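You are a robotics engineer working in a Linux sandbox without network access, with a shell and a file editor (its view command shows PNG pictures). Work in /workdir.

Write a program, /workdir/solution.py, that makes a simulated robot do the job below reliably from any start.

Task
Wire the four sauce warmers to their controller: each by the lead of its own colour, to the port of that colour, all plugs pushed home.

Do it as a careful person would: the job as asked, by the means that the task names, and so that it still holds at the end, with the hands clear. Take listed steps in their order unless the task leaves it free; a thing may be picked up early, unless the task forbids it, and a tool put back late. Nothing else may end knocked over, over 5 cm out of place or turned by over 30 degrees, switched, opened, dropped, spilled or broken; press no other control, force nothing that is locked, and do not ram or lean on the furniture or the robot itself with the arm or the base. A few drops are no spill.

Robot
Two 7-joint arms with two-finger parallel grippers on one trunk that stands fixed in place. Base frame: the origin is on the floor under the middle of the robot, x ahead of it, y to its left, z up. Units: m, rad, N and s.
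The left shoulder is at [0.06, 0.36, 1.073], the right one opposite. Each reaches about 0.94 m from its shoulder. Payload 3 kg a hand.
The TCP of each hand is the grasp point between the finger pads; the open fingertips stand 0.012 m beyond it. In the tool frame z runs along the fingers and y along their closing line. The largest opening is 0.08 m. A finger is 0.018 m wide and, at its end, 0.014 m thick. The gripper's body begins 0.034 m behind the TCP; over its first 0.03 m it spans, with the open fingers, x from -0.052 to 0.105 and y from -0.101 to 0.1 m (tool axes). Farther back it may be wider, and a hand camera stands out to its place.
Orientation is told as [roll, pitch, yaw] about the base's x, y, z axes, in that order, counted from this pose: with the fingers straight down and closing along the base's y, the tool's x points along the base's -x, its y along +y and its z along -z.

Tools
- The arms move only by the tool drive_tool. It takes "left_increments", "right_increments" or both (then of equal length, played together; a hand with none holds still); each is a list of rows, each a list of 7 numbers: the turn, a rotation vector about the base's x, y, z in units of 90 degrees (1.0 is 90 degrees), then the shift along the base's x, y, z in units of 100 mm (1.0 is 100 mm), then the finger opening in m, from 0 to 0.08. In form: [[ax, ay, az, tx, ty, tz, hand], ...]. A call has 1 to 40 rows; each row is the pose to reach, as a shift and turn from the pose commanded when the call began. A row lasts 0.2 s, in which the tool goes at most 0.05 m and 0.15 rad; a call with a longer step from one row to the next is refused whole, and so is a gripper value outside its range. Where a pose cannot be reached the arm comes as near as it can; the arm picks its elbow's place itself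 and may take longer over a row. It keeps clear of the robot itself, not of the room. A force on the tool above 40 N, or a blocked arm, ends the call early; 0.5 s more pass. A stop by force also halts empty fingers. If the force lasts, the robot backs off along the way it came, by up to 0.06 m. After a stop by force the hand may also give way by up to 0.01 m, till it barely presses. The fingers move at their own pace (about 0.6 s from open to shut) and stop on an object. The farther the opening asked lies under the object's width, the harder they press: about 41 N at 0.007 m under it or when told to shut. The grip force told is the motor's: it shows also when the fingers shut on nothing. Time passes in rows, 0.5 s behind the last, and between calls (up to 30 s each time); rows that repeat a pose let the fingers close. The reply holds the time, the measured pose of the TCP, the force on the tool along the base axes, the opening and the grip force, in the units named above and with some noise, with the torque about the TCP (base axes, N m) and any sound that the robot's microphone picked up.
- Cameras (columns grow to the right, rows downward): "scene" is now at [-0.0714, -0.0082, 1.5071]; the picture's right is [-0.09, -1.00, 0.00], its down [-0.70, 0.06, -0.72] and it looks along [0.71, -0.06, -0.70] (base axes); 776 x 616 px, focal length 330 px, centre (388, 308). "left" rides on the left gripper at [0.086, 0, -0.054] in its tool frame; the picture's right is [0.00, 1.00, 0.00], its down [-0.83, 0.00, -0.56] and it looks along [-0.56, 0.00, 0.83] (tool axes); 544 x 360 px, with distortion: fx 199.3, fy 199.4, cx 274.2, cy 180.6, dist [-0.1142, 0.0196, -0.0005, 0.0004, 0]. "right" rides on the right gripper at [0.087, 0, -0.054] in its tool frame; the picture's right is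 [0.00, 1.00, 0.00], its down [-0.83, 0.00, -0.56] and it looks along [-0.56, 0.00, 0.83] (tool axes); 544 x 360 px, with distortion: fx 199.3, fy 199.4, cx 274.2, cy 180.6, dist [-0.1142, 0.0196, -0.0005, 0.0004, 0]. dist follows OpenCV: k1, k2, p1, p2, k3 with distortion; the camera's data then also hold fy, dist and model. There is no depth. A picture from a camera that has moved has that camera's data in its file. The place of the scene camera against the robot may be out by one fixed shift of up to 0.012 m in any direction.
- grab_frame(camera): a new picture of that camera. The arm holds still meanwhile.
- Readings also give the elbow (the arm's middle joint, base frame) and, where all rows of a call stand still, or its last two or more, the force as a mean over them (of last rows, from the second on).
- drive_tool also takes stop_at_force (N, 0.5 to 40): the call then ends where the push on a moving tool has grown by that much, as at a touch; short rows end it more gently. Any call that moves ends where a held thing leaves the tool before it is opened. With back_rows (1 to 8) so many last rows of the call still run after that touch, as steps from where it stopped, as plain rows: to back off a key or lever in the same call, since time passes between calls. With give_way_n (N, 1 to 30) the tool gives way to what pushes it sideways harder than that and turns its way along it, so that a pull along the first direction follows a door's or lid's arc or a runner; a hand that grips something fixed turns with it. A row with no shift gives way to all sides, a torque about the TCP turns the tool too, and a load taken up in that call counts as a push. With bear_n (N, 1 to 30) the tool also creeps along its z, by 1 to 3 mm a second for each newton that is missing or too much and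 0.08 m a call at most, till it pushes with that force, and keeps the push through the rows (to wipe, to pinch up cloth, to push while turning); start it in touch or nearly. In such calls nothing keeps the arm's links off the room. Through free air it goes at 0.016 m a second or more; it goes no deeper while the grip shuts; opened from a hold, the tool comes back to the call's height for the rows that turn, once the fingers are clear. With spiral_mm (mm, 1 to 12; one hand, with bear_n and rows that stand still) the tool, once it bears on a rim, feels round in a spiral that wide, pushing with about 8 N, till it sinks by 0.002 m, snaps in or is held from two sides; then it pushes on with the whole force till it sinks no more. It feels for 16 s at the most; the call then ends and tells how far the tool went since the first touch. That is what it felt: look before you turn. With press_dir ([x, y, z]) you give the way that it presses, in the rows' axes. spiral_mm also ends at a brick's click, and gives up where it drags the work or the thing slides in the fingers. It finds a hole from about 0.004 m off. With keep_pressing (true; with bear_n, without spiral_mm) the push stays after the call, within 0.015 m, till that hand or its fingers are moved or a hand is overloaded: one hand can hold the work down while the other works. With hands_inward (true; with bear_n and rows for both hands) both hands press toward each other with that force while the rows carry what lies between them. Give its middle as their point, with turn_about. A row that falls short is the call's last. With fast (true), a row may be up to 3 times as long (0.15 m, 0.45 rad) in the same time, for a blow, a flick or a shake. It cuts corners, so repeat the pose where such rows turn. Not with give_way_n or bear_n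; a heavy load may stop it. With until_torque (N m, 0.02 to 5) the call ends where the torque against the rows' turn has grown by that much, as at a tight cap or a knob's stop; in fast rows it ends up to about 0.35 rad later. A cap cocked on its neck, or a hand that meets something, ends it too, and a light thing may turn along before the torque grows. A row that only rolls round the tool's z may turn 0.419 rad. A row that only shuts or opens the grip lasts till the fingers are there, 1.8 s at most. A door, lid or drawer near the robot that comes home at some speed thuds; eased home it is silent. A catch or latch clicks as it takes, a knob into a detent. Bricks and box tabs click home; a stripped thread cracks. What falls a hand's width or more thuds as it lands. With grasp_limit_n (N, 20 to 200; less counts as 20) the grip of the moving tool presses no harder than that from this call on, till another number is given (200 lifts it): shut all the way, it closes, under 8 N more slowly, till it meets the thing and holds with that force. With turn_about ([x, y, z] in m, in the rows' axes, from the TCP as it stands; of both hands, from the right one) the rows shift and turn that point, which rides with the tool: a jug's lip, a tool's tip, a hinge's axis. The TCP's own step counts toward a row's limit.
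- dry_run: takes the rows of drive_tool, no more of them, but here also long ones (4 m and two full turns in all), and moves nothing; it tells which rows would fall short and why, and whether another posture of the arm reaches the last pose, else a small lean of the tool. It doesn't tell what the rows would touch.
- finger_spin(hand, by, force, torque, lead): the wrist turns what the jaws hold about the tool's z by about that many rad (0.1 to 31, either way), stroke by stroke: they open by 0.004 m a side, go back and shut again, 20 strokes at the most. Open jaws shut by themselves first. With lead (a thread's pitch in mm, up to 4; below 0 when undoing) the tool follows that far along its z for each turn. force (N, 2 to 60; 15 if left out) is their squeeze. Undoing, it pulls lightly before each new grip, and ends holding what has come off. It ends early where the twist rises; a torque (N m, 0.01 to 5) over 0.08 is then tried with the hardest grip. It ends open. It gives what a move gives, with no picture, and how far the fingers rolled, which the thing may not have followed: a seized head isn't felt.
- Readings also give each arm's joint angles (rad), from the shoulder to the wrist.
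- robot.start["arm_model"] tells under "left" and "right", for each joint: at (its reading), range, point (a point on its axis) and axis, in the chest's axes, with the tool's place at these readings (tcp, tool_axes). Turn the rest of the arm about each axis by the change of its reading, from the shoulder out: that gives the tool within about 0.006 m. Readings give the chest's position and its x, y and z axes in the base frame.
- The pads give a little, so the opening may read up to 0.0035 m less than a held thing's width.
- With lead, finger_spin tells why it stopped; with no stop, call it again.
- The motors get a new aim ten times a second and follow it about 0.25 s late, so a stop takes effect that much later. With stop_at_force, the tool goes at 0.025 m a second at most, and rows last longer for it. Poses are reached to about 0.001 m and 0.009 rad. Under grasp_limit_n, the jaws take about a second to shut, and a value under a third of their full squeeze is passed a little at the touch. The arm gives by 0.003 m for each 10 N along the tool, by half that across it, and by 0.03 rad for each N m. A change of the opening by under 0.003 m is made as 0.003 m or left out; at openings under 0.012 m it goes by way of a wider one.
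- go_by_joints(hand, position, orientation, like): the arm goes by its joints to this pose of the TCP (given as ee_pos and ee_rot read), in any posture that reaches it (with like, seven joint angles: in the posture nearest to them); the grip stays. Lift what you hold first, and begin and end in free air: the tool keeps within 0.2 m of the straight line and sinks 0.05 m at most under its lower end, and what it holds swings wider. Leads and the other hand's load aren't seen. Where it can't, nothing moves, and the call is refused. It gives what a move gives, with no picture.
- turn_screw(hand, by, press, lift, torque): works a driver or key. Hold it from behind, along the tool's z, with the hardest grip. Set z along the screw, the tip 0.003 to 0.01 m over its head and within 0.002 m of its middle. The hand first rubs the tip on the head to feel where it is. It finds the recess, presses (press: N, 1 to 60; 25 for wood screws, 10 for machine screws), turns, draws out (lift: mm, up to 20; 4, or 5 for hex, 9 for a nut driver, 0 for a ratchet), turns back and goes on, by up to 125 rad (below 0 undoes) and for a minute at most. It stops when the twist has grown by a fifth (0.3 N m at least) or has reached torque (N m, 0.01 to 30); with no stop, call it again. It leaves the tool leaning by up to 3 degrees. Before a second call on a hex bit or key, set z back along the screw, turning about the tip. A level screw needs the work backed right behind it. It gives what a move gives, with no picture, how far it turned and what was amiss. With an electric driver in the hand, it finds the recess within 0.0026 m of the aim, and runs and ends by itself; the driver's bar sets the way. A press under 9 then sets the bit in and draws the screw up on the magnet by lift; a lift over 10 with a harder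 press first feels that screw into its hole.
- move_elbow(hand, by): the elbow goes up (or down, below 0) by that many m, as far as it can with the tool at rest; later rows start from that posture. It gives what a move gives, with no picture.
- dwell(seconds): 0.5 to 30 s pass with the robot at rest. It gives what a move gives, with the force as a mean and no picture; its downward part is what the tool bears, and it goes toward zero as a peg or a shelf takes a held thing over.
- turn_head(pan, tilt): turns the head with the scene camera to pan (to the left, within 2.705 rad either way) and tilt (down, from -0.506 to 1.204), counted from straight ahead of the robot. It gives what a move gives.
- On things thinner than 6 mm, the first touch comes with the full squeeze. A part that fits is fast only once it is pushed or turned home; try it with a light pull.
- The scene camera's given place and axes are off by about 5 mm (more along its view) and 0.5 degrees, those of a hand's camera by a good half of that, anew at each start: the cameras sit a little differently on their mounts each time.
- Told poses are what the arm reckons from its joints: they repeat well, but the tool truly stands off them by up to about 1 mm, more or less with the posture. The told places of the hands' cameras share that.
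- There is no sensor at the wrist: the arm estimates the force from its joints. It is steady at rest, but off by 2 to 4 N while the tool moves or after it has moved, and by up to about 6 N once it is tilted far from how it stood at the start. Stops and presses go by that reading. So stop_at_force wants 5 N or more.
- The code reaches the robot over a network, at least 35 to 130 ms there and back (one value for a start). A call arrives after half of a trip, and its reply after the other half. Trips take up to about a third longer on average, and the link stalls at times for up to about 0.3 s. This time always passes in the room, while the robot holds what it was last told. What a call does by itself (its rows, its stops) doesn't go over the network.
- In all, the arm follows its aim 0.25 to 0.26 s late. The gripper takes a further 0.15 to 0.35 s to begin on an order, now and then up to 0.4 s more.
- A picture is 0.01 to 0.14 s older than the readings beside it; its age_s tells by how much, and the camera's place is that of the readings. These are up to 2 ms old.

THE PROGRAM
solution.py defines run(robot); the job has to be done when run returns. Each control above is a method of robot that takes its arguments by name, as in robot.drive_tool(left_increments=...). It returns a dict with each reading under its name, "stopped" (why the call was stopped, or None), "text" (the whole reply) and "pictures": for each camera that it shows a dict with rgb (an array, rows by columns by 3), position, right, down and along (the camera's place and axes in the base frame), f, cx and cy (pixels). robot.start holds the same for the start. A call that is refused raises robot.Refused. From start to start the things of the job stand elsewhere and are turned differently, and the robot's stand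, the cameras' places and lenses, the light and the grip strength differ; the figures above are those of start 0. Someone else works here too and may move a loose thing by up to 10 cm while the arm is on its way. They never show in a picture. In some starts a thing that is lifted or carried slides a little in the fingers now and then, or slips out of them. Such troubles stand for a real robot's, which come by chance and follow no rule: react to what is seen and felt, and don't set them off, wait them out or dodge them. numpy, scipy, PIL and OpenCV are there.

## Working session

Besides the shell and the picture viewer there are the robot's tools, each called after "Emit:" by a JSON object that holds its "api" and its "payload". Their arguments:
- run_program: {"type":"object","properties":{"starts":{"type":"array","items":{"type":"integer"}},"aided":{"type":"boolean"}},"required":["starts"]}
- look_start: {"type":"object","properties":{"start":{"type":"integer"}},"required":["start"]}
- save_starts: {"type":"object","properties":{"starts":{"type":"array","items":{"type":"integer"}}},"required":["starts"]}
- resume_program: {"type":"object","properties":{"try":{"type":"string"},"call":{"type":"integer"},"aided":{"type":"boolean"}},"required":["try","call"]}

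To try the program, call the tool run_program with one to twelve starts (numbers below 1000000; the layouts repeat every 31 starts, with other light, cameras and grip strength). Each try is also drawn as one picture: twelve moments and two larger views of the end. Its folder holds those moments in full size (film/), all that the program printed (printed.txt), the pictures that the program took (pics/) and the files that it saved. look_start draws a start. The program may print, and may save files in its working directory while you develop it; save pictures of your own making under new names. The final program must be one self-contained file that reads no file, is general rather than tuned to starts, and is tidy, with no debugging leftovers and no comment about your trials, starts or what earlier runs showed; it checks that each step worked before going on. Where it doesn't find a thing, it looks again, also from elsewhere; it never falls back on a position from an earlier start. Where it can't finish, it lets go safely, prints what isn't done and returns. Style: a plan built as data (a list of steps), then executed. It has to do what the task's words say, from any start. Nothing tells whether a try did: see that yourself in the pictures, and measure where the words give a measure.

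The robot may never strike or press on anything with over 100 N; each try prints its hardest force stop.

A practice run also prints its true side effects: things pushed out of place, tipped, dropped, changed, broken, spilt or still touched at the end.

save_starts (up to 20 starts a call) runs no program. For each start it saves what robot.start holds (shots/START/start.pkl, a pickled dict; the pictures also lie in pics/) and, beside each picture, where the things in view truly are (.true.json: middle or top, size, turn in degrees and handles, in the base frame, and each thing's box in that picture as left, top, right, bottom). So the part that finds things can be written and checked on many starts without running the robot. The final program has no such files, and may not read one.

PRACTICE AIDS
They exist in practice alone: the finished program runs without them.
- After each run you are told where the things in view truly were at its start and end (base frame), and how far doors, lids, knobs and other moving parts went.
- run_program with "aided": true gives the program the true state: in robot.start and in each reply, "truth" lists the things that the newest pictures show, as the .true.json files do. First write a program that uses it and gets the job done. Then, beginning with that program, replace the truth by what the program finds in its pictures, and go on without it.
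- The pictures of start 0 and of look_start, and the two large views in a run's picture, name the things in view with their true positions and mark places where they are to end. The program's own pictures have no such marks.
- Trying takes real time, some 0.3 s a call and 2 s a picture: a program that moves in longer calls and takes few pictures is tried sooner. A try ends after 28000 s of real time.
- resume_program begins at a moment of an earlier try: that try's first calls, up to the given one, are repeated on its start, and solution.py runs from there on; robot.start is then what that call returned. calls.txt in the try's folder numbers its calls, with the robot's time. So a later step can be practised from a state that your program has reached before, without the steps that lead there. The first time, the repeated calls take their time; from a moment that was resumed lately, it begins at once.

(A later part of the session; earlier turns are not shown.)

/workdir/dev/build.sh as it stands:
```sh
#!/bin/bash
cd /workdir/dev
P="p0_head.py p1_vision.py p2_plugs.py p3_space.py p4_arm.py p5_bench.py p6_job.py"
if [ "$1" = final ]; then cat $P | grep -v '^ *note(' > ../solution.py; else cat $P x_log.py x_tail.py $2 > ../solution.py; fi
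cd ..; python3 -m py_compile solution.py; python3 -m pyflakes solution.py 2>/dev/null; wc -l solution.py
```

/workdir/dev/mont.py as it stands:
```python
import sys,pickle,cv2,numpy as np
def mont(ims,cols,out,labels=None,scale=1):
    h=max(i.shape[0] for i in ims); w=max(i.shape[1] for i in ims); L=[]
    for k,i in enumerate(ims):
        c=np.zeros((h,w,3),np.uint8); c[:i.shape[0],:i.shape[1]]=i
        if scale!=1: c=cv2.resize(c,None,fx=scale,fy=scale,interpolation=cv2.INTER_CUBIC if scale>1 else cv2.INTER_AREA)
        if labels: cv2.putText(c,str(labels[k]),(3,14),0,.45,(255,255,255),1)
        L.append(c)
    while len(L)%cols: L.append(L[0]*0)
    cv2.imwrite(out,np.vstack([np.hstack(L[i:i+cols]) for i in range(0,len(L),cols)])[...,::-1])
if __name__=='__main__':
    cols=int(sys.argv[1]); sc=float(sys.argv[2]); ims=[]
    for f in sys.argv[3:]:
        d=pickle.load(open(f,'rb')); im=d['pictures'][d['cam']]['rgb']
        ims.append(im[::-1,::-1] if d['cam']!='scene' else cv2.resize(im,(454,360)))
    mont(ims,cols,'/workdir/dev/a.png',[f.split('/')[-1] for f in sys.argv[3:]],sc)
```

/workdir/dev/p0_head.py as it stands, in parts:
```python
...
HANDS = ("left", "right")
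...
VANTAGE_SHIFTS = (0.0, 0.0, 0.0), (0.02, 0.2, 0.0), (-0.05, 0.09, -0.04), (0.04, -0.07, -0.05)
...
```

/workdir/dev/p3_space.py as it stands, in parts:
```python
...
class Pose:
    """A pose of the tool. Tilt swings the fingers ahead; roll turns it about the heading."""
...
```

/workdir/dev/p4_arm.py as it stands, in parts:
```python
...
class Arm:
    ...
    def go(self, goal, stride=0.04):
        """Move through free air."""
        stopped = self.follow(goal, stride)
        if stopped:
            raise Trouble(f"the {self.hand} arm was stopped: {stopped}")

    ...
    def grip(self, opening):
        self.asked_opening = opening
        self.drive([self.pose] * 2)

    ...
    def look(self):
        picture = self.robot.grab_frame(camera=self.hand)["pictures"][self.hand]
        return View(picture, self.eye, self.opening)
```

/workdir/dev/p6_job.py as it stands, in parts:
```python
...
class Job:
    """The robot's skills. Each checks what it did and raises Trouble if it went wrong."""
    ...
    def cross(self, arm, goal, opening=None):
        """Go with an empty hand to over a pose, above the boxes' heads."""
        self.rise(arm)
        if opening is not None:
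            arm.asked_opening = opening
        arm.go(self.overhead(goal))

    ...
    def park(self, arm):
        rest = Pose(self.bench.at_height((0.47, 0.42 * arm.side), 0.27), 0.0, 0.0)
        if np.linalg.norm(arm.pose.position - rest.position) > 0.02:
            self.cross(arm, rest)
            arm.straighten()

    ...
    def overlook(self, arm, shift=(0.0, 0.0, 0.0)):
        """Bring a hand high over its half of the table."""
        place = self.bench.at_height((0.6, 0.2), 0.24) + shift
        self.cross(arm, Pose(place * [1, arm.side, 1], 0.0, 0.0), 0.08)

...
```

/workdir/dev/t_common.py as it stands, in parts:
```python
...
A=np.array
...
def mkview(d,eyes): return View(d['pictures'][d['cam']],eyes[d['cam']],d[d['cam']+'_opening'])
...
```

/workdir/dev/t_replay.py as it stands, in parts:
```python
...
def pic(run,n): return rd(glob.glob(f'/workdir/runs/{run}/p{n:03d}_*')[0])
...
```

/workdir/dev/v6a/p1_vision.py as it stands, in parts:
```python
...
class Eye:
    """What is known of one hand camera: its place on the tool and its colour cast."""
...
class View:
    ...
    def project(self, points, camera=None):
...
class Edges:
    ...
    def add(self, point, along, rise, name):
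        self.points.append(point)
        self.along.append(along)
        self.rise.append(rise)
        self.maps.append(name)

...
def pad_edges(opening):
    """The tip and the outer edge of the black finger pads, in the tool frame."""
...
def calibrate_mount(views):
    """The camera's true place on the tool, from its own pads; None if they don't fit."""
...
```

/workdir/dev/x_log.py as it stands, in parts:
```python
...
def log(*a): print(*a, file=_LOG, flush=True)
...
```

```bash
cd /workdir/dev; cat t_common.py t_replay.py; grep -n "err" ../runs/043_start1/log.txt | head -20
```

```text
import sys,pickle,glob,time,json; sys.path.insert(0,'/workdir/dev')
for _f in ('p0_head','p1_vision','p2_plugs','p3_space'):
    try: exec(compile(open(f'/workdir/dev/{_f}.py').read(),_f,'exec'))
    except FileNotFoundError: pass
from mont import mont
A=np.array
np.set_printoptions(precision=1,suppress=True,linewidth=200)
STARTS=[0,1,3,5,7,10,13,17,20,23,28,29]
def rd(f): return pickle.load(open(f,'rb'))
def mkview(d,eyes): return View(d['pictures'][d['cam']],eyes[d['cam']],d[d['cam']+'_opening'])
def session(s):
    st=rd(f'/workdir/shots/{s}/start.pkl'); eyes={h:Eye(st,h) for h in HANDS}
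    D={f.split('/')[-1][:-4]:rd(f) for f in sorted(glob.glob(f'/workdir/runs/009_start{s}/p0*.pkl'))}
    for h in HANDS:
        ov=[d for k,d in D.items() if 'over' in k and d['cam']==h][0]
        eyes[h].cast=measure_cast(mkview(ov,eyes),.74)
        m=calibrate_mount([mkview(d,eyes) for k,d in D.items() if '_cal_' in k and d['cam']==h][:2])
        if m is None: print('cal failed',s,h)
        else: eyes[h].mount=m
    T={}
    for d in list(D.values())[::-1]:
        for t in d['truth']: T[t['name'] if 'plug' not in t['name'] else (t['name'],round(t['centre'][0]*50),round(t['centre'][1]*50))]=t
    return eyes,D,T
NAMES={'red':'gravy warmer','yellow':'curry warmer','green':'pesto warmer','blue':'cream warmer','controller':'warmer controller'}
def truebox(t):
    a=math.radians(t['yaw']+90); c=A(t['centre'])-heading(a)*t['size'][1]/2; c[2]=.7742; return c,a

def layout(s):
    T={}
    for f in glob.glob(f'/workdir/shots/{s}/pics/*.true.json'):
        j=json.load(open(f)); j=j if isinstance(j,list) else j.get('things',j)
        for t in j: T[(t['name'],tuple(t['centre']))]=t
    T=list(T.values()); boxes={}; plugs=[]
    for c,n in NAMES.items():
        for t in T:
            if t['name']==n: boxes[c]=Box((c,) if c!='controller' else ('yellow','red','blue','green'),*truebox(t))
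    for c in COLOURS:
        P=[A(t['centre']) for t in T if t['name']==c+' plug']; L=[A(t['centre']) for t in T if t['name']==c+' lead']
        if len(P)==2:
            d=P[0]-P[1]; n=A([d[1],-d[0],0]); n*=np.sign(n@(P[0]-L[0]))
            plugs+=[Plug(c,p,math.atan2(n[1],n[0])) for p in sorted(P,key=lambda p:p[0])]
    return boxes,plugs
def eyes_of(f):
    import os
    E={}
    for h,(a,b,c) in rd((f if os.path.isdir(f) else os.path.dirname(f))+'/eyes.pkl').items():
        e=Eye.__new__(Eye); e.told_mount,e.mount,e.cast=a,b,c; E[h]=e
    return E
def full_layout(s):
    B,P=rd('/workdir/dev/layouts.pkl')[s]
    return {c:Box(*b) for c,b in B.items()},[Plug(*p) for p in P]
BGR={'red':(220,40,40),'yellow':(220,170,0),'green':(30,150,60),'blue':(40,80,230),'controller':(60,60,60)}
def draw_layout(boxes,plugs,sc=330,cable=True):
    im=np.full((int(.58*sc),int(1.12*sc),3),235,np.uint8)
    px=lambda p:np.round(np.stack([(.56-A(p)[...,1])*sc,(1.04-A(p)[...,0])*sc],-1)*16).astype(np.int32)
    for c,b in boxes.items():
        d,w=WARMER_SIZE if b.is_warmer else CONTROLLER_SIZE
        cv2.fillPoly(im,[px(carry(b.place,[[0,-w/2,0],[0,w/2,0],[d,w/2,0],[d,-w/2,0]]))],tuple(int(.5*k+110) for k in BGR[c]),cv2.LINE_AA,4)
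    for p in plugs:
        cv2.fillPoly(im,[px(carry(p.place,[[-.0135,-.0065,0],[-.0135,.0065,0],[.0135,.0065,0],[.0235,0,0],[.0135,-.0065,0]]))],BGR[p.colour],cv2.LINE_AA,4)
        if cable: cv2.polylines(im,[px(carry(p.place,[[0,0,0],[-.27,0,0]]))],False,BGR[p.colour],1,cv2.LINE_AA,4)
    cv2.rectangle(im,(0,0),(im.shape[1]-1,im.shape[0]-1),(0,0,0))
    return im
# rebuild a Bench from a run's pictures
from t_common import *
for _f in ('p4_arm','p5_bench'): exec(compile(open(f'/workdir/dev/{_f}.py').read(),_f,'exec'))
def note(*a): pass
def G(a): return f"G(a{a.along*1000:.0f} u{a.turn:.2f} t{a.tilt:.2f} r{a.roll:.2f} c{a.clearance*1000:.0f} s{a.entry*1000:.0f})"
def PL(p): return f"{p.colour}{np.round(p.origin[:2]*1000)} y{math.degrees(p.yaw):.0f}"
def pic(run,n): return rd(glob.glob(f'/workdir/runs/{run}/p{n:03d}_*')[0])
def view_of(run,n): return mkview(pic(run,n),eyes_of('/workdir/runs/'+run))
def bench_of(run,ns,filled=()):
    b=Bench(); V=[view_of(run,n) for n in ns]; s=int(run.split('start')[1])%31
    b.boxes=full_layout(s)[0]
    for n in (CONTROLLER,*COLOURS): b.update_box(n,V,(.6,1.05,-.65,.65))
    b.filled={Socket(*f) for f in filled}; b.edge=find_table_edge(V,.74); b.update_plugs(V)
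    return b
def auto_eyes(run):
    import os
    f=f'/workdir/runs/{run}/eyes2.pkl'
    if not os.path.exists(f):
        D=[rd(g) for g in sorted(glob.glob(f'/workdir/runs/{run}/p0[01]*.pkl'))[:14]]; E={}
        for h in HANDS:
            ds=[d for d in D if d['cam']==h]; e=Eye(ds[0],h)
            k=0
            while abs(ds[k][h+'_ee_rot'][1])>.1:
                m=calibrate_mount([mkview(d,{h:e}) for d in ds[k:k+2]]); k+=2
                if m is not None: e.mount=m
            e.cast=measure_cast(mkview(ds[k],{h:e}),.74); E[h]=(e.told_mount,e.mount,e.cast)
        pickle.dump(E,open(f,'wb'))
    out={}
    for h,(a,b,c) in rd(f).items():
        e=Eye.__new__(Eye); e.told_mount,e.mount,e.cast=a,b,c; out[h]=e
    return out
def view_of(run,n): return mkview(pic(run,n),auto_eyes(run))
def surveys(run):
    """picture-number pairs of the surveys"""
    out=[]; prev=None
    for f in sorted(glob.glob(f'/workdir/runs/{run}/p[0-9]*.pkl')):
        d=rd(f); h=d['cam']; n=int(f.split('/p')[-1][:3])
        ok=h!='scene' and abs(d[h+'_ee_pos'][2]-.98)<.015 and abs(d[h+'_ee_rot'][1])<.1 and abs(d[h+'_ee_pos'][1])<.25
        if ok and prev==n-1: out.append((n-1,n)); prev=None
        else: prev=n if ok else None
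    return out
51:      err [-1.2 -8.5 -2.5]
97:      err [ 1.5 -7.7  3.6]
145:      err [1.3 0.9 2. ]
175:      err [ 1.  -0.4  2.3]
259:      err [ 2.6 -0.  -0.4]
326:      err [-0.3 -8.4 -3.2]
357:      err [-1.2 -9.   1.6]
459:      err [  5.9  -0.6 -15.7]
490:      err [-0.6 -8.1  0.4]
514:      err [ 0.3 -9.4 -0.7]
541:      err [-0.5 -8.3  0.4]
589:      err [ 0.3 -8.8 -0.6]
616:      err [-0.3 -8.5 -0.6]
```

```bash
cd /workdir/dev; cat > t_cal.py <<'EOF'
from t_replay import *
import re,os,collections
# plug err per start & hand
S=collections.defaultdict(list)
for f in sorted(glob.glob('/workdir/runs/0[2-4]*_start*/log.txt')):
    s=int(f.split('start')[1].split('/')[0]); hand=None
    for l in open(f):
        m=re.match(r'  #\d+ pic \d+ (\w+)',l)
        if m: hand=m.group(1)
        if l.startswith('hover'): hv=True
        elif l.startswith('      err') and hv: S[s,hand].append([float(x) for x in re.findall(r'-?\d+\.?\d*',l)]); hv=False
        else: hv=False
for s in sorted({k[0] for k in S}):
    print(s,*[f"{h[0]} n{len(S[s,h])} {np.median(S[s,h],0)}" for h in HANDS if S[s,h]])
EOF
python3 t_cal.py; head -30 ../runs/043_start1/log.txt | cut -c1-130
```

```text
0 l n5 [ 0.7 -0.4  1. ] r n6 [-1.1  0.2  1.8]
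1 l n20 [-0.1 -8.4 -0.6] r n18 [1.  0.2 0.9]
2 l n8 [0.1 0.9 2. ] r n6 [-1.1  0.2  1.1]
3 l n6 [-0.5 -0.3  0.5] r n8 [ 1.1  0.3 -1.3]
4 l n14 [-0.4 -0.2 -0.3] r n15 [-0.5 -0.9  1.5]
5 l n1 [-1.5  0.2  1.2] r n1 [-1.7 -1.1  0.9]
7 l n39 [-1.1 -0.4  0.9] r n23 [0.4 3.  0.9]
9 l n28 [ 0.1 -0.5 -0.8] r n25 [ 0.1 -0.5  0.6]
16 l n19 [-0.3  0.1  1.1] r n7 [-0.2 -0.5  1.2]
17 l n8 [-1.4 -0.3  1.1] r n19 [-0.4  0.4  0.3]
18 l n7 [-0.5 -0.3  1.1] r n6 [ 0.8  0.  -0.2]
19 l n1 [-0.9 -0.3 -0.6] r n1 [-0.4 -0.5  2.1]
21 l n1 [ 0.6 -0.8  0.8] r n1 [0.7 0.9 0.8]
22 l n20 [-1.1 -1.1  0.2] r n14 [-1.1  0.4 -0.6]
23 l n1 [ 0.5 -1.8 -0.2] r n1 [ 0.7  0.6 -1.1]
24 l n15 [ 0.  -1.2  0.3] r n10 [ 0.6  0.1 -0.9]
28 l n10 [-0.6 -1.3  0.8] r n13 [ 0.7 -0.2 -1.5]
29 l n1 [-0.8  0.2  0.2] r n1 [-1.   0.   0.6]
30 l n12 [-0.5  0.   0.8] r n8 [ 0.1  0.4 -0.4]
STEP calibrate @0 p0
  #1 [1.1 1s] l3 [0.5994, 0.2002, 0.98] [0.002, 0.0, 0.002] F [-2.1, -0.4, -0.9] op 0.08   
  #2 [2.4 1s] l3 [0.6001, 0.1997, 0.9801] [-0.002, 0.299, 0.0] F [-1.6, -0.2, -1.7] op 0.08   
  #3 pic 1 left
  #4 [4.1 1s] l2 [0.6, 0.1998, 0.98] [-0.002, 0.297, 0.0] F [-1.5, -0.1, -1.2] op 0.0355   
  #5 pic 2 left
  #6 [6.2 1s] l6 [0.6197, 0.4004, 0.98] [0.0, 0.003, 0.002] F [-0.8, -1.2, 0.0] op 0.0798   
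  #7 [7.3 1s] l3 [0.6196, 0.3998, 0.9803] [-0.002, 0.297, 0.0] F [-1.1, -1.5, 0.4] op 0.0798   
  #8 pic 3 left
  #9 [9.1 1s] l2 [0.6198, 0.3999, 0.98] [-0.002, 0.297, 0.0] F [-1.4, -1.4, 0.5] op 0.0348   
  #10 pic 4 left
  #11 [11.0 1s] l6 [0.6008, 0.2003, 0.9798] [0.004, 0.005, -0.002] F [-1.3, -0.2, 0.2] op 0.08   
  #12 pic 5 left
  #13 [12.2 1s] r3 [0.5995, -0.2001, 0.9802] [0.002, 0.002, 0.0] F [-0.3, 1.4, 1.0] op 0.08   
  #14 [13.5 1s] r3 [0.5994, -0.1999, 0.98] [0.0, 0.3, 0.0] F [0.3, 1.8, 0.4] op 0.08   
  #15 pic 6 right
  #16 [14.9 1s] r2 [0.5998, -0.1998, 0.98] [-0.002, 0.3, 0.0] F [0.7, 1.0, 0.8] op 0.0355   
  #17 pic 7 right
  #18 [16.3 1s] r3 [0.5998, -0.2, 0.9804] [0.002, -0.002, 0.0] F [0.2, 2.2, 0.0] op 0.0799   
  #19 pic 8 right
STEP survey @19 p8
  #20 [17.1 0s] r1 [0.6, -0.2007, 0.9795] [0.003, -0.002, 0.0] F [0.0, 1.3, 0.4] op 0.0799   
  #21 pic 9 right
  #22 [17.9 0s] l1 [0.5997, 0.1992, 0.98] [0.003, -0.004, 0.005] F [-1.1, 1.3, 0.8] op 0.08   
  #23 pic 10 left
STEP feel_table @23 p10
  #24 [24.9 3s] l7 [0.469, 0.4208, 1.0104] [-0.005, -0.002, -0.004] F [-2.0, -0.8, -0.8] op 0.08   
  #25 [26.5 1s] r5 [0.6496, -0.0598, 0.9102] [-0.003, -0.297, -0.005] F [-1.4, 1.5, -0.4] op 0.0   
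  #26 [31.1 3s] r20 [0.6496, -0.0597, 0.8319] [-0.002, -0.298, 0.003] F [-0.1, 2.2, 1.4] op 0.0 {'stop_at_force': 6.0}  
  #27 [35.0 3s] r17 [0.6483, -0.0593, 0.7645] [0.0, -0.306, -0.004] F [-1.4, 1.0, 2.0] op 0.0 {'stop_at_force': 6.0}  
```

```bash
cd /workdir/dev; cat > t_cal2.py <<'EOF'
from t_replay import *
O=[];L=[]
for a in sys.argv[1:]:
    run,ns=a.split(':'); ns=[int(n) for n in ns.split(',')]
    D=[pic(run,n) for n in ns]; h=D[0]['cam']; e=Eye(D[0],h); V=[mkview(d,{h:e}) for d in D]
    m=calibrate_mount(V)
    print(a,h,None if m is None else ((m[:3,3]-e.told_mount[:3,3])*1000,np.degrees(Rotation.from_matrix(m[:3,:3]@e.told_mount[:3,:3].T).as_rotvec())))
    for v in V:
        k=4; x0,y0=130,190; im=cv2.resize(v.picture['rgb'][y0:y0+130,x0:x0+290],None,fx=k,fy=k,interpolation=cv2.INTER_CUBIC); im=(255*(im/255.)**.7).astype(np.uint8)
        for mm,c in ((e.told_mount,(255,255,0)),(m,(255,0,0))):
            if mm is None: continue
            for p in v.project(pad_edges(v.opening).points,mm): cv2.circle(im,tuple(np.round(((p-[x0,y0]+.5)*k-.5)).astype(int)),2,c,-1)
        O.append(cv2.resize(im,None,fx=.7,fy=.7,interpolation=cv2.INTER_AREA)); L.append(a)
mont(O,2,'/workdir/dev/a.png',L)
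EOF
python3 t_cal2.py 043_start1:1,2 043_start1:3,4; head -20 ../runs/043_start7/log.txt | grep pic
```

```text
043_start1:1,2 left None
043_start1:3,4 left (array([-2.2,  2.9, -0.6]), array([ 2.6,  0.1, -0.1]))
  #3 pic 1 left
  #5 pic 2 left
  #7 pic 3 left
  #10 pic 4 right
  #12 pic 5 right
  #15 pic 6 right
  #17 pic 7 right
  #19 pic 8 right
```

View /workdir/dev/a.png

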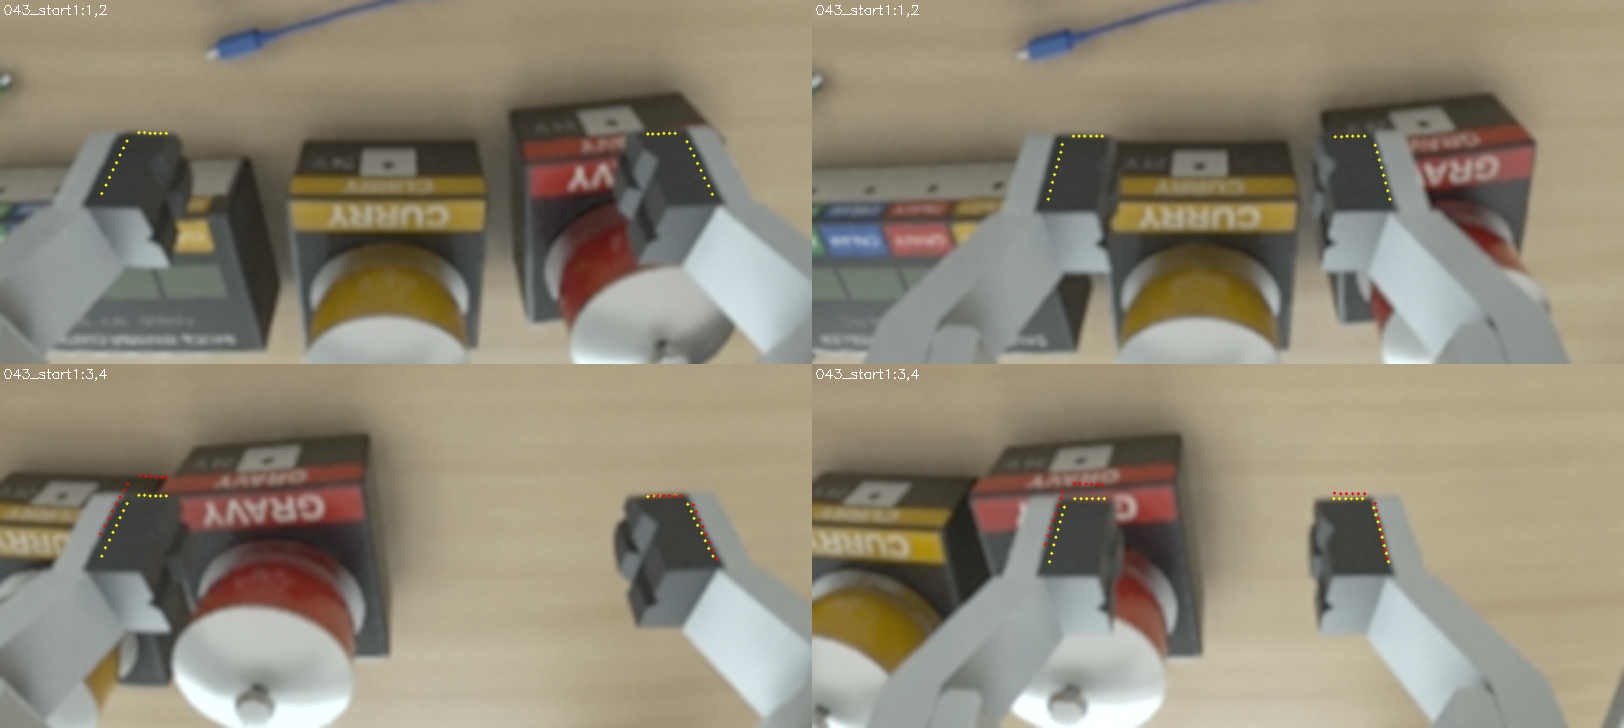

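```bash
cd /workdir/dev; cat > e_tmp.py <<'EOF'

def _run(spy):
    job = Job(spy)
    for arm in job.arms:
        for shift in VANTAGE_SHIFTS:
            job.overlook(arm, np.add(shift, (-0.11, 0, 0)))
            arm.go(replace(arm.pose, tilt=-0.3))
            arm.look(); arm.grip(0.035); arm.look()
        job.overlook(arm); arm.look()
        job.cross(arm, Pose(np.array([0.68, 0.12 * arm.side, 0.91]), 0.0, 0.0)); arm.look()
        job.park(arm)
EOF
./build.sh dev e_tmp.py
```

```text
2235 solution.py
```

Emit:
{"api": "run_program", "payload": {"starts": [1,7,32,38,33,34,40,48,59,45,53,60], "aided": true}}

```text
start 1: the program ran to its end; ended at 50 s after 50 calls; force stops 0; side effects: none; picture: runs/044_start1/film.png
truly, at the start (base frame, m): red lead middle [0.583, -0.134, 0.742]; red plug middle [0.557, 0.015, 0.746], turned -73.0 degrees; red plug middle [0.601, 0.016, 0.746], turned 6.0 degrees; yellow lead middle [0.555, 0.298, 0.743]; yellow plug middle [0.541, 0.145, 0.746], turned 118.0 degrees; yellow plug middle [0.584, 0.152, 0.746], turned -115.0 degrees; green lead middle [0.786, -0.21, 0.742]; green plug middle [0.679, -0.104, 0.746], turned -42.0 degrees; green plug middle [0.714, -0.078, 0.746], turned -141.0 degrees; blue lead middle [0.62, 0.242, 0.743]; blue plug middle [0.634, 0.095, 0.746], turned -3.0 degrees; blue plug middle [0.677, 0.1, 0.746], turned 25.0 degrees; gravy warmer middle [0.782, 0.329, 0.808], turned -85.0 degrees; curry warmer middle [0.81, 0.19, 0.808], turned -90.0 degrees; warmer controller middle [0.827, 0.004, 0.771], turned -85.0 degrees; pesto warmer middle [0.899, -0.186, 0.808], turned -101.0 degrees
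truly, at the end (base frame, m): red lead middle [0.583, -0.134, 0.742]; red plug middle [0.557, 0.015, 0.746], turned -73.0 degrees; red plug middle [0.601, 0.016, 0.746], turned 6.0 degrees; yellow lead middle [0.555, 0.298, 0.743]; yellow plug middle [0.541, 0.145, 0.746], turned 118.0 degrees; yellow plug middle [0.584, 0.152, 0.746], turned -115.0 degrees; green lead middle [0.786, -0.21, 0.742]; green plug middle [0.679, -0.104, 0.746], turned -42.0 degrees; green plug middle [0.714, -0.078, 0.746], turned -141.0 degrees; blue lead middle [0.62, 0.242, 0.743]; blue plug middle [0.634, 0.095, 0.746], turned -3.0 degrees; blue plug middle [0.677, 0.1, 0.746], turned 25.0 degrees; gravy warmer middle [0.782, 0.329, 0.808], turned -85.0 degrees

start 7: the program ran to its end; ended at 54 s after 50 calls; force stops 0; side effects: none; picture: runs/044_start7/film.png
truly, at the start (base frame, m): red lead middle [0.617, -0.242, 0.743]; red plug middle [0.558, -0.101, 0.746], turned 27.0 degrees; red plug middle [0.595, -0.096, 0.746], turned 54.0 degrees; yellow lead middle [0.504, 0.264, 0.739]; yellow plug middle [0.547, 0.119, 0.746], turned -134.0 degrees; yellow plug middle [0.587, 0.138, 0.746], turned -155.0 degrees; green lead middle [0.65, -0.158, 0.743]; green plug middle [0.624, -0.012, 0.746], turned 175.0 degrees; green plug middle [0.667, -0.006, 0.746], turned 88.0 degrees; blue lead middle [0.688, 0.35, 0.742]; blue plug middle [0.678, 0.2, 0.746], turned 113.0 degrees; blue plug middle [0.722, 0.203, 0.746], turned 78.0 degrees; pesto warmer middle [0.791, -0.138, 0.808], turned -91.0 degrees; gravy warmer middle [0.773, 0.39, 0.808], turned -85.0 degrees; curry warmer middle [0.827, 0.232, 0.808], turned -89.0 degrees; cream warmer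 middle [0.816, -0.275, 0.808], turned -96.0 degrees
truly, at the end (base frame, m): red lead middle [0.617, -0.242, 0.743]; red plug middle [0.558, -0.101, 0.746], turned 27.0 degrees; red plug middle [0.595, -0.096, 0.746], turned 54.0 degrees; yellow lead middle [0.504, 0.264, 0.739]; yellow plug middle [0.547, 0.119, 0.746], turned -134.0 degrees; yellow plug middle [0.587, 0.138, 0.746], turned -155.0 degrees; green lead middle [0.65, -0.158, 0.743]; green plug middle [0.624, -0.012, 0.746], turned 175.0 degrees; green plug middle [0.667, -0.006, 0.746], turned 88.0 degrees; blue lead middle [0.688, 0.35, 0.742]; blue plug middle [0.678, 0.2, 0.746], turned 113.0 degrees; blue plug middle [0.722, 0.203, 0.746], turned 78.0 degrees; gravy warmer middle [0.773, 0.39, 0.808], turned -85.0 degrees; cream warmer middle [0.816, -0.275, 0.808], turned -96.0 degrees

start 32: the program ran to its end; ended at 46 s after 50 calls; force stops 0; side effects: none; picture: runs/044_start32/film.png
truly, at the start (base frame, m): red lead middle [0.583, -0.134, 0.742]; red plug middle [0.557, 0.015, 0.746], turned -73.0 degrees; red plug middle [0.601, 0.016, 0.746], turned 6.0 degrees; yellow lead middle [0.555, 0.298, 0.743]; yellow plug middle [0.541, 0.145, 0.746], turned 118.0 degrees; yellow plug middle [0.584, 0.152, 0.746], turned -115.0 degrees; green lead middle [0.786, -0.21, 0.742]; green plug middle [0.679, -0.104, 0.746], turned -42.0 degrees; green plug middle [0.714, -0.078, 0.746], turned -141.0 degrees; blue lead middle [0.62, 0.242, 0.743]; blue plug middle [0.634, 0.095, 0.746], turned -3.0 degrees; blue plug middle [0.677, 0.1, 0.746], turned 25.0 degrees; gravy warmer middle [0.782, 0.329, 0.808], turned -85.0 degrees; curry warmer middle [0.81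, 0.19, 0.808], turned -90.0 degrees
truly, at the end (base frame, m): red lead middle [0.583, -0.134, 0.742]; red plug middle [0.557, 0.015, 0.746], turned -73.0 degrees; red plug middle [0.601, 0.016, 0.746], turned 6.0 degrees; yellow lead middle [0.555, 0.298, 0.743]; yellow plug middle [0.541, 0.145, 0.746], turned 118.0 degrees; yellow plug middle [0.584, 0.152, 0.746], turned -115.0 degrees; green lead middle [0.786, -0.21, 0.742]; green plug middle [0.679, -0.104, 0.746], turned -42.0 degrees; green plug middle [0.714, -0.078, 0.746], turned -141.0 degrees; blue lead middle [0.62, 0.242, 0.743]; blue plug middle [0.634, 0.095, 0.746], turned -3.0 degrees; blue plug middle [0.677, 0.1, 0.746], turned 25.0 degrees; gravy warmer middle [0.782, 0.329, 0.808], turned -85.0 degrees

start 38: the program ran to its end; ended at 47 s after 50 calls; force stops 0; side effects: none; picture: runs/044_start38/film.png
truly, at the start (base frame, m): red lead middle [0.617, -0.242, 0.743]; red plug middle [0.558, -0.101, 0.746], turned 27.0 degrees; red plug middle [0.595, -0.096, 0.746], turned 54.0 degrees; yellow lead middle [0.504, 0.264, 0.739]; yellow plug middle [0.547, 0.119, 0.746], turned -134.0 degrees; yellow plug middle [0.587, 0.138, 0.746], turned -155.0 degrees; green lead middle [0.65, -0.158, 0.743]; green plug middle [0.624, -0.012, 0.746], turned 175.0 degrees; green plug middle [0.667, -0.006, 0.746], turned 88.0 degrees; blue lead middle [0.688, 0.35, 0.742]; blue plug middle [0.678, 0.2, 0.746], turned 113.0 degrees; blue plug middle [0.722, 0.203, 0.746], turned 78.0 degrees; pesto warmer middle [0.791, -0.138, 0.808], turned -91.0 degrees; gravy warmer middle [0.773, 0.39, 0.808], turned -85.0 degrees; warmer controller middle [0.77, 0.048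, 0.771], turned -94.0 degrees; cream warmer middle [0.816, -0.275, 0.808], turned -96.0 degrees
truly, at the end (base frame, m): red lead middle [0.617, -0.242, 0.743]; red plug middle [0.558, -0.101, 0.746], turned 27.0 degrees; red plug middle [0.595, -0.096, 0.746], turned 54.0 degrees; yellow lead middle [0.504, 0.264, 0.739]; yellow plug middle [0.547, 0.119, 0.746], turned -134.0 degrees; yellow plug middle [0.587, 0.138, 0.746], turned -155.0 degrees; green lead middle [0.65, -0.158, 0.743]; green plug middle [0.624, -0.012, 0.746], turned 175.0 degrees; green plug middle [0.667, -0.006, 0.746], turned 88.0 degrees; blue lead middle [0.688, 0.35, 0.742]; blue plug middle [0.678, 0.2, 0.746], turned 113.0 degrees; blue plug middle [0.722, 0.203, 0.746], turned 78.0 degrees; gravy warmer middle [0.773, 0.39, 0.808], turned -85.0 degrees; cream warmer middle [0.816, -0.275, 0.808], turned -96.0 degrees

start 33: the program ran to its end; ended at 47 s after 50 calls; force stops 0; side effects: none; picture: runs/044_start33/film.png
truly, at the start (base frame, m): red lead middle [0.58, -0.286, 0.742]; red plug middle [0.555, -0.137, 0.746], turned -74.0 degrees; red plug middle [0.599, -0.137, 0.746], turned 5.0 degrees; yellow lead middle [0.504, 0.263, 0.739]; yellow plug middle [0.545, 0.118, 0.746], turned -135.0 degrees; yellow plug middle [0.585, 0.136, 0.746], turned -154.0 degrees; green lead middle [0.692, -0.2, 0.742]; green plug middle [0.648, -0.056, 0.746], turned -147.0 degrees; green plug middle [0.692, -0.05, 0.746], turned 8.0 degrees; blue lead middle [0.617, 0.224, 0.742]; blue plug middle [0.67, 0.082, 0.746], turned -139.0 degrees; blue plug middle [0.709, 0.104, 0.746], turned 0.0 degrees; gravy warmer middle [0.764, 0.326, 0.808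], turned -90.0 degrees; curry warmer middle [0.817, 0.182, 0.808], turned -91.0 degrees; pesto warmer middle [0.831, -0.196, 0.808], turned -90.0 degrees; cream warmer middle [0.864, -0.345, 0.808], turned -99.0 degrees
truly, at the end (base frame, m): red lead middle [0.58, -0.286, 0.742]; red plug middle [0.555, -0.137, 0.746], turned -74.0 degrees; red plug middle [0.599, -0.137, 0.746], turned 5.0 degrees; yellow lead middle [0.504, 0.263, 0.739]; yellow plug middle [0.545, 0.118, 0.746], turned -135.0 degrees; yellow plug middle [0.585, 0.136, 0.746], turned -154.0 degrees; green lead middle [0.692, -0.2, 0.742]; green plug middle [0.648, -0.056, 0.746], turned -147.0 degrees; green plug middle [0.692, -0.05, 0.746], turned 8.0 degrees; blue lead middle [0.617, 0.224, 0.742]; blue plug middle [0.67, 0.082, 0.746], turned -139.0 degrees; blue plug middle [0.709, 0.104, 0.746], turned 0.0 degrees; gravy warmer middle [0.764, 0.326, 0.808], turned -90.0 degrees

start 34: the program ran to its end; ended at 48 s after 50 calls; force stops 0; side effects: none; picture: runs/044_start34/film.png
truly, at the start (base frame, m): red lead middle [0.58, -0.224, 0.742]; red plug middle [0.576, -0.073, 0.746], turned -18.0 degrees; red plug middle [0.62, -0.079, 0.746], turned -3.0 degrees; yellow lead middle [0.529, 0.227, 0.717]; yellow plug middle [0.591, 0.095, 0.747], turned -56.0 degrees; yellow plug middle [0.627, 0.122, 0.747], turned -59.0 degrees; green lead middle [0.695, -0.243, 0.742]; green plug middle [0.675, -0.094, 0.746], turned -156.0 degrees; green plug middle [0.719, -0.094, 0.746], turned -1.0 degrees; blue lead middle [0.69, 0.144, 0.742]; blue plug middle [0.624, 0.008, 0.746], turned 124.0 degrees; blue plug middle [0.666, -0.005, 0.746], turned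 -4.0 degrees; curry warmer middle [0.86, 0.141, 0.808], turned -87.0 degrees; gravy warmer middle [0.852, 0.284, 0.808], turned -91.0 degrees; pesto warmer middle [0.847, -0.235, 0.808], turned -84.0 degrees; warmer controller middle [0.838, -0.042, 0.771], turned -83.0 degrees
truly, at the end (base frame, m): red lead middle [0.58, -0.224, 0.742]; red plug middle [0.576, -0.073, 0.746], turned -18.0 degrees; red plug middle [0.62, -0.079, 0.746], turned -3.0 degrees; yellow lead middle [0.529, 0.227, 0.717]; yellow plug middle [0.591, 0.095, 0.747], turned -56.0 degrees; yellow plug middle [0.627, 0.122, 0.747], turned -59.0 degrees; green lead middle [0.695, -0.243, 0.742]; green plug middle [0.675, -0.094, 0.746], turned -156.0 degrees; green plug middle [0.719, -0.094, 0.746], turned -1.0 degrees; blue lead middle [0.69, 0.144, 0.742]; blue plug middle [0.624, 0.008, 0.746], turned 124.0 degrees; blue plug middle [0.666, -0.005, 0.746], turned -4.0 degrees

start 40: the program ran to its end; ended at 48 s after 50 calls; force stops 0; side effects: none; picture: runs/044_start40/film.png
truly, at the start (base frame, m): red lead middle [0.575, -0.273, 0.742]; red plug middle [0.617, -0.128, 0.746], turned -14.0 degrees; red plug middle [0.657, -0.147, 0.746], turned -17.0 degrees; yellow lead middle [0.7, 0.199, 0.743]; yellow plug middle [0.627, 0.067, 0.746], turned -137.0 degrees; yellow plug middle [0.668, 0.051, 0.746], turned 167.0 degrees; green lead middle [0.699, -0.206, 0.742]; green plug middle [0.671, -0.055, 0.746], turned 103.0 degrees; green plug middle [0.714, -0.061, 0.746], turned 64.0 degrees; blue lead middle [0.746, 0.299, 0.744]; blue plug middle [0.692, 0.156, 0.746], turned -90.0 degrees; blue plug middle [0.739, 0.151, 0.746], turned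 148.0 degrees; curry warmer middle [0.839, 0.241, 0.808], turned -87.0 degrees; pesto warmer middle [0.807, -0.143, 0.808], turned -91.0 degrees; gravy warmer middle [0.829, 0.4, 0.808], turned -73.0 degrees; warmer controller middle [0.833, 0.044, 0.771], turned -93.0 degrees
truly, at the end (base frame, m): red lead middle [0.575, -0.273, 0.742]; red plug middle [0.617, -0.128, 0.746], turned -14.0 degrees; red plug middle [0.657, -0.147, 0.746], turned -17.0 degrees; yellow lead middle [0.7, 0.199, 0.743]; yellow plug middle [0.627, 0.067, 0.746], turned -137.0 degrees; yellow plug middle [0.668, 0.051, 0.746], turned 167.0 degrees; green lead middle [0.699, -0.206, 0.742]; green plug middle [0.671, -0.055, 0.746], turned 103.0 degrees; green plug middle [0.714, -0.061, 0.746], turned 64.0 degrees; blue lead middle [0.746, 0.299, 0.744]; blue plug middle [0.692, 0.156, 0.746], turned -90.0 degrees; blue plug middle [0.739, 0.151, 0.746], turned 148.0 degrees; gravy warmer middle [0.829, 0.4, 0.808], turned -73.0 degrees

start 48: the program ran to its end; ended at 54 s after 50 calls; force stops 0; side effects: none; picture: runs/044_start48/film.png
truly, at the start (base frame, m): red lead middle [0.571, -0.223, 0.743]; red plug middle [0.537, -0.076, 0.746], turned 141.0 degrees; red plug middle [0.581, -0.073, 0.746], turned -178.0 degrees; yellow lead middle [0.673, 0.256, 0.742]; yellow plug middle [0.655, 0.106, 0.746], turned -177.0 degrees; yellow plug middle [0.699, 0.108, 0.746], turned -33.0 degrees; green lead middle [0.638, -0.279, 0.743]; green plug middle [0.667, -0.133, 0.746], turned -122.0 degrees; green plug middle [0.71, -0.145, 0.746], turned -36.0 degrees; blue lead middle [0.758, 0.084, 0.742]; blue plug middle [0.667, -0.037, 0.746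], turned -64.0 degrees; blue plug middle [0.706, -0.058, 0.746], turned -87.0 degrees; curry warmer middle [0.792, 0.134, 0.809], turned -84.0 degrees; gravy warmer middle [0.812, 0.285, 0.808], turned -80.0 degrees; pesto warmer middle [0.823, -0.243, 0.808], turned -94.0 degrees
truly, at the end (base frame, m): red lead middle [0.571, -0.223, 0.743]; red plug middle [0.537, -0.076, 0.746], turned 141.0 degrees; red plug middle [0.581, -0.073, 0.746], turned -178.0 degrees; yellow lead middle [0.673, 0.256, 0.742]; yellow plug middle [0.655, 0.106, 0.746], turned -177.0 degrees; yellow plug middle [0.699, 0.108, 0.746], turned -33.0 degrees; green lead middle [0.638, -0.279, 0.743]; green plug middle [0.667, -0.133, 0.746], turned -122.0 degrees; green plug middle [0.71, -0.145, 0.746], turned -36.0 degrees; blue lead middle [0.758, 0.084, 0.742]; blue plug middle [0.667, -0.037, 0.746], turned -64.0 degrees; blue plug middle [0.706, -0.058, 0.746], turned -87.0 degrees; gravy warmer middle [0.812, 0.285, 0.808], turned -80.0 degrees; cream warmer middle [0.851, -0.408, 0.808], turned -111.0 degrees

start 59: the program ran to its end; ended at 51 s after 50 calls; force stops 0; side effects: none; picture: runs/044_start59/film.png
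truly, at the start (base frame, m): red lead middle [0.738, -0.188, 0.773]; red plug middle [0.67, -0.068, 0.746], turned -44.0 degrees; red plug middle [0.711, -0.051, 0.746], turned 123.0 degrees; yellow lead middle [0.562, 0.254, 0.74]; yellow plug middle [0.605, 0.109, 0.746], turned -69.0 degrees; yellow plug middle [0.644, 0.127, 0.746], turned -153.0 degrees; green lead middle [0.652, -0.324, 0.742]; green plug middle [0.668, -0.174, 0.746], turned 134.0 degrees; green plug middle [0.711, -0.185, 0.746], turned 79.0 degrees; blue lead middle [0.764, 0.248, 0.742]; blue plug middle [0.699, 0.112, 0.746], turned 36.0 degrees; blue plug middle [0.741, 0.099, 0.746], turned 80.0 degrees
truly, at the end (base frame, m): red lead middle [0.738, -0.188, 0.773]; red plug middle [0.67, -0.068, 0.746], turned -44.0 degrees; red plug middle [0.711, -0.051, 0.746], turned 123.0 degrees; yellow lead middle [0.562, 0.254, 0.74]; yellow plug middle [0.605, 0.109, 0.746], turned -69.0 degrees; yellow plug middle [0.644, 0.127, 0.746], turned -153.0 degrees; green lead middle [0.652, -0.324, 0.742]; green plug middle [0.668, -0.174, 0.746], turned 134.0 degrees; green plug middle [0.711, -0.185, 0.746], turned 79.0 degrees; blue lead middle [0.764, 0.248, 0.742]; blue plug middle [0.699, 0.112, 0.746], turned 36.0 degrees; blue plug middle [0.741, 0.099, 0.746], turned 80.0 degrees

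start 45: the program ran to its end; ended at 54 s after 50 calls; force stops 0; side effects: none; picture: runs/044_start45/film.png
truly, at the start (base frame, m): red lead middle [0.588, -0.176, 0.742]; red plug middle [0.653, -0.04, 0.746], turned -109.0 degrees; red plug middle [0.689, -0.064, 0.746], turned -30.0 degrees; yellow lead middle [0.519, 0.17, 0.741]; yellow plug middle [0.557, 0.023, 0.746], turned -157.0 degrees; yellow plug middle [0.597, 0.041, 0.746], turned -154.0 degrees; green lead middle [0.664, -0.377, 0.742]; green plug middle [0.655, -0.226, 0.746], turned -161.0 degrees; green plug middle [0.699, -0.23, 0.746], turned -5.0 degrees; blue lead middle [0.627, 0.181, 0.742]; blue plug middle [0.646, 0.031, 0.746], turned -153.0 degrees; blue plug middle [0.688, 0.043, 0.746], turned -14.0 degrees; pesto warmer middle [0.813, -0.234, 0.808], turned -89.0 degrees; curry warmer middle [0.799, 0.148, 0.808], turned -84.0 degrees; gravy warmer middle [0.797, 0.304, 0.808], turned -76.0 degrees
truly, at the end (base frame, m): red lead middle [0.588, -0.176, 0.742]; red plug middle [0.653, -0.04, 0.746], turned -109.0 degrees; red plug middle [0.689, -0.064, 0.746], turned -30.0 degrees; yellow lead middle [0.519, 0.17, 0.741]; yellow plug middle [0.557, 0.023, 0.746], turned -157.0 degrees; yellow plug middle [0.597, 0.041, 0.746], turned -154.0 degrees; green lead middle [0.664, -0.377, 0.742]; green plug middle [0.655, -0.226, 0.746], turned -161.0 degrees; green plug middle [0.699, -0.23, 0.746], turned -5.0 degrees; blue lead middle [0.627, 0.181, 0.742]; blue plug middle [0.646, 0.031, 0.746], turned -153.0 degrees; blue plug middle [0.688, 0.043, 0.746], turned -14.0 degrees; gravy warmer middle [0.797, 0.304, 0.808], turned -76.0 degrees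; pesto warmer middle [0.813, -0.234, 0.808], turned -89.0 degrees

start 53: the program ran to its end; ended at 49 s after 50 calls; force stops 0; side effects: none; picture: runs/044_start53/film.png
truly, at the start (base frame, m): red lead middle [0.619, -0.156, 0.742]; red plug middle [0.602, -0.007, 0.746], turned -77.0 degrees; red plug middle [0.646, -0.008, 0.746], turned 2.0 degrees; yellow lead middle [0.63, 0.284, 0.744]; yellow plug middle [0.55, 0.158, 0.746], turned 7.0 degrees; yellow plug middle [0.588, 0.137, 0.746], turned -8.0 degrees; green lead middle [0.691, -0.294, 0.742]; green plug middle [0.659, -0.146, 0.746], turned -152.0 degrees; green plug middle [0.703, -0.143, 0.746], turned 3.0 degrees; blue lead middle [0.653, 0.269, 0.744]; blue plug middle [0.666, 0.116, 0.746], turned -82.0 degrees; blue plug middle [0.705, 0.13, 0.746], turned 54.0 degrees; pesto warmer middle [0.806, -0.192, 0.808], turned -95.0 degrees; curry warmer middle [0.812, 0.176, 0.808], turned -83.0 degrees; gravy warmer middle [0.782, 0.328, 0.808], turned -85.0 degrees; warmer controller middle [0.799, -0.007, 0.771], turned -92.0 degrees
truly, at the end (base frame, m): red lead middle [0.619, -0.156, 0.742]; red plug middle [0.602, -0.007, 0.746], turned -77.0 degrees; red plug middle [0.646, -0.008, 0.746], turned 2.0 degrees; yellow lead middle [0.63, 0.284, 0.744]; yellow plug middle [0.55, 0.158, 0.746], turned 7.0 degrees; yellow plug middle [0.588, 0.137, 0.746], turned -8.0 degrees; green lead middle [0.691, -0.294, 0.742]; green plug middle [0.659, -0.146, 0.746], turned -152.0 degrees; green plug middle [0.703, -0.143, 0.746], turned 3.0 degrees; blue lead middle [0.653, 0.269, 0.744]; blue plug middle [0.666, 0.116, 0.746], turned -82.0 degrees; blue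 plug middle [0.705, 0.13, 0.746], turned 54.0 degrees; gravy warmer middle [0.782, 0.328, 0.808], turned -85.0 degrees

start 60: the program ran to its end; ended at 50 s after 50 calls; force stops 0; side effects: none; picture: runs/044_start60/film.png
truly, at the start (base frame, m): red lead middle [0.572, -0.196, 0.742]; red plug middle [0.579, -0.045, 0.746], turned -86.0 degrees; red plug middle [0.622, -0.054, 0.746], turned -7.0 degrees; yellow lead middle [0.651, 0.236, 0.743]; yellow plug middle [0.545, 0.124, 0.746], turned 128.0 degrees; yellow plug middle [0.585, 0.103, 0.746], turned -108.0 degrees; green lead middle [0.662, -0.364, 0.742]; green plug middle [0.647, -0.214, 0.746], turned -158.0 degrees; green plug middle [0.691, -0.216, 0.746], turned -3.0 degrees; blue lead middle [0.696, 0.135, 0.743]; blue plug middle [0.676, -0.015, 0.746], turned 1.0 degrees; blue plug middle [0.719, -0.012, 0.746], turned -14.0 degrees; curry warmer middle [0.792, 0.132, 0.808], turned -90.0 degrees; gravy warmer middle [0.838, 0.293, 0.808], turned -79.0 degrees; cream warmer middle [0.814, -0.391, 0.808], turned -116.0 degrees; pesto warmer middle [0.814, -0.23, 0.808], turned -89.0 degrees
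truly, at the end (base frame, m): red lead middle [0.572, -0.196, 0.742]; red plug middle [0.579, -0.045, 0.746], turned -86.0 degrees; red plug middle [0.622, -0.054, 0.746], turned -7.0 degrees; yellow lead middle [0.651, 0.236, 0.743]; yellow plug middle [0.545, 0.124, 0.746], turned 128.0 degrees; yellow plug middle [0.585, 0.103, 0.746], turned -108.0 degrees; green lead middle [0.662, -0.364, 0.742]; green plug middle [0.647, -0.214, 0.746], turned -158.0 degrees; green plug middle [0.691, -0.216, 0.746], turned -3.0 degrees; blue lead middle [0.696, 0.135, 0.743]; blue plug middle [0.676, -0.015, 0.746], turned 1.0 degrees; blue plug middle [0.719, -0.012, 0.746], turned -14.0 degrees; cream warmer middle [0.814, -0.391, 0.808], turned -116.0 degrees
```

```bash
cd /workdir/dev; cat > t_cal3.py <<'EOF'
from t_replay import *
P0=A([0,0,.15,1])
for r in sorted(glob.glob('/workdir/runs/044_start*')):
    run=r.split('/')[-1]
    for k,h in enumerate(HANDS):
        D=[pic(run,10*k+n) for n in range(1,11)]; e=Eye(D[0],h); out=[]; M=[]
        for i in range(4):
            m=calibrate_mount([mkview(d,{h:e}) for d in D[2*i:2*i+2]]); M.append(m)
        good=[m for m in M if m is not None]
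        med=np.median([m@P0 for m in good],0) if good else None
        dev=['  - ' if m is None else '%4.1f'%(1000*np.linalg.norm(m@P0-med)) for m in M]
        rot=[np.degrees(np.linalg.norm(Rotation.from_matrix(m[:3,:3]@e.told_mount[:3,:3].T).as_rotvec())) for m in good]
        print(run[9:],h[0],*dev,'| shift %.1f'%(1000*np.linalg.norm(med-e.told_mount@P0)) if good else '','rot',np.round(rot,1))
EOF
python3 t_cal3.py
```

```text
1 l  0.1  0.0  0.0  0.1 | shift 3.1 rot [0.3 0.3 0.3 0.3]
1 r  0.1  0.0  0.0  0.1 | shift 4.3 rot [0.3 0.3 0.3 0.3]
32 l  0.0  0.1  0.0  0.1 | shift 4.4 rot [0.1 0.1 0.1 0.1]
32 r  0.0  0.0  0.1  0.0 | shift 7.9 rot [0.2 0.2 0.1 0.2]
33 l  0.1  0.1  0.1  0.1 | shift 6.5 rot [0.2 0.2 0.2 0.1]
33 r  0.0  0.1  0.3  0.0 | shift 1.2 rot [0.2 0.2 0.3 0.2]
34 l  0.1  0.1  0.1  0.1 | shift 6.1 rot [0.2 0.2 0.2 0.2]
34 r  0.0  0.1  0.1  0.0 | shift 4.7 rot [0.1 0.1 0.1 0.1]
38 l  0.1  0.1  0.1  0.1 | shift 1.6 rot [0.3 0.3 0.3 0.3]
38 r  0.0  0.1  0.0  0.2 | shift 8.0 rot [0.3 0.3 0.3 0.3]
40 l  0.0  0.1  0.2  0.1 | shift 2.2 rot [0.1 0.2 0.1 0.2]
40 r  0.0  0.0  0.1  0.1 | shift 4.8 rot [0.3 0.3 0.3 0.3]
45 l  0.0  0.1  0.0  0.1 | shift 5.2 rot [0.2 0.1 0.2 0.2]
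45 r  0.1  0.1  0.1  0.1 | shift 7.4 rot [0.3 0.3 0.3 0.3]
48 l  0.0  0.2  0.1  0.1 | shift 7.2 rot [0.3 0.2 0.4 0.3]
48 r  0.1  0.1  0.1  0.3 | shift 4.6 rot [0.3 0.2 0.1 0.2]
53 l  0.1  0.1  0.0  0.0 | shift 4.5 rot [0.5 0.8 0.6 0.6]
53 r  0.0  0.1  0.1  0.1 | shift 6.5 rot [0.2 0.2 0.2 0.2]
59 l  0.0  0.1  0.0  0.1 | shift 5.3 rot [0.2 0.2 0.3 0.3]
59 r  0.1  0.0  0.0  0.0 | shift 7.9 rot [0.2 0.1 0.1 0.1]
60 l  0.0  0.1  0.1  0.0 | shift 5.7 rot [0.1 0.1 0.1 0.1]
60 r  0.1  0.2  0.1  0.6 | shift 5.0 rot [0.1 0.1 0.2 0.5]
7 l  0.0  0.0  0.0  0.0 | shift 5.1 rot [0.3 0.3 0.3 0.2]
7 r  0.2  0.1  0.0  0.1 | shift 2.7 rot [0.3 0.3 0.2 0.3]
```

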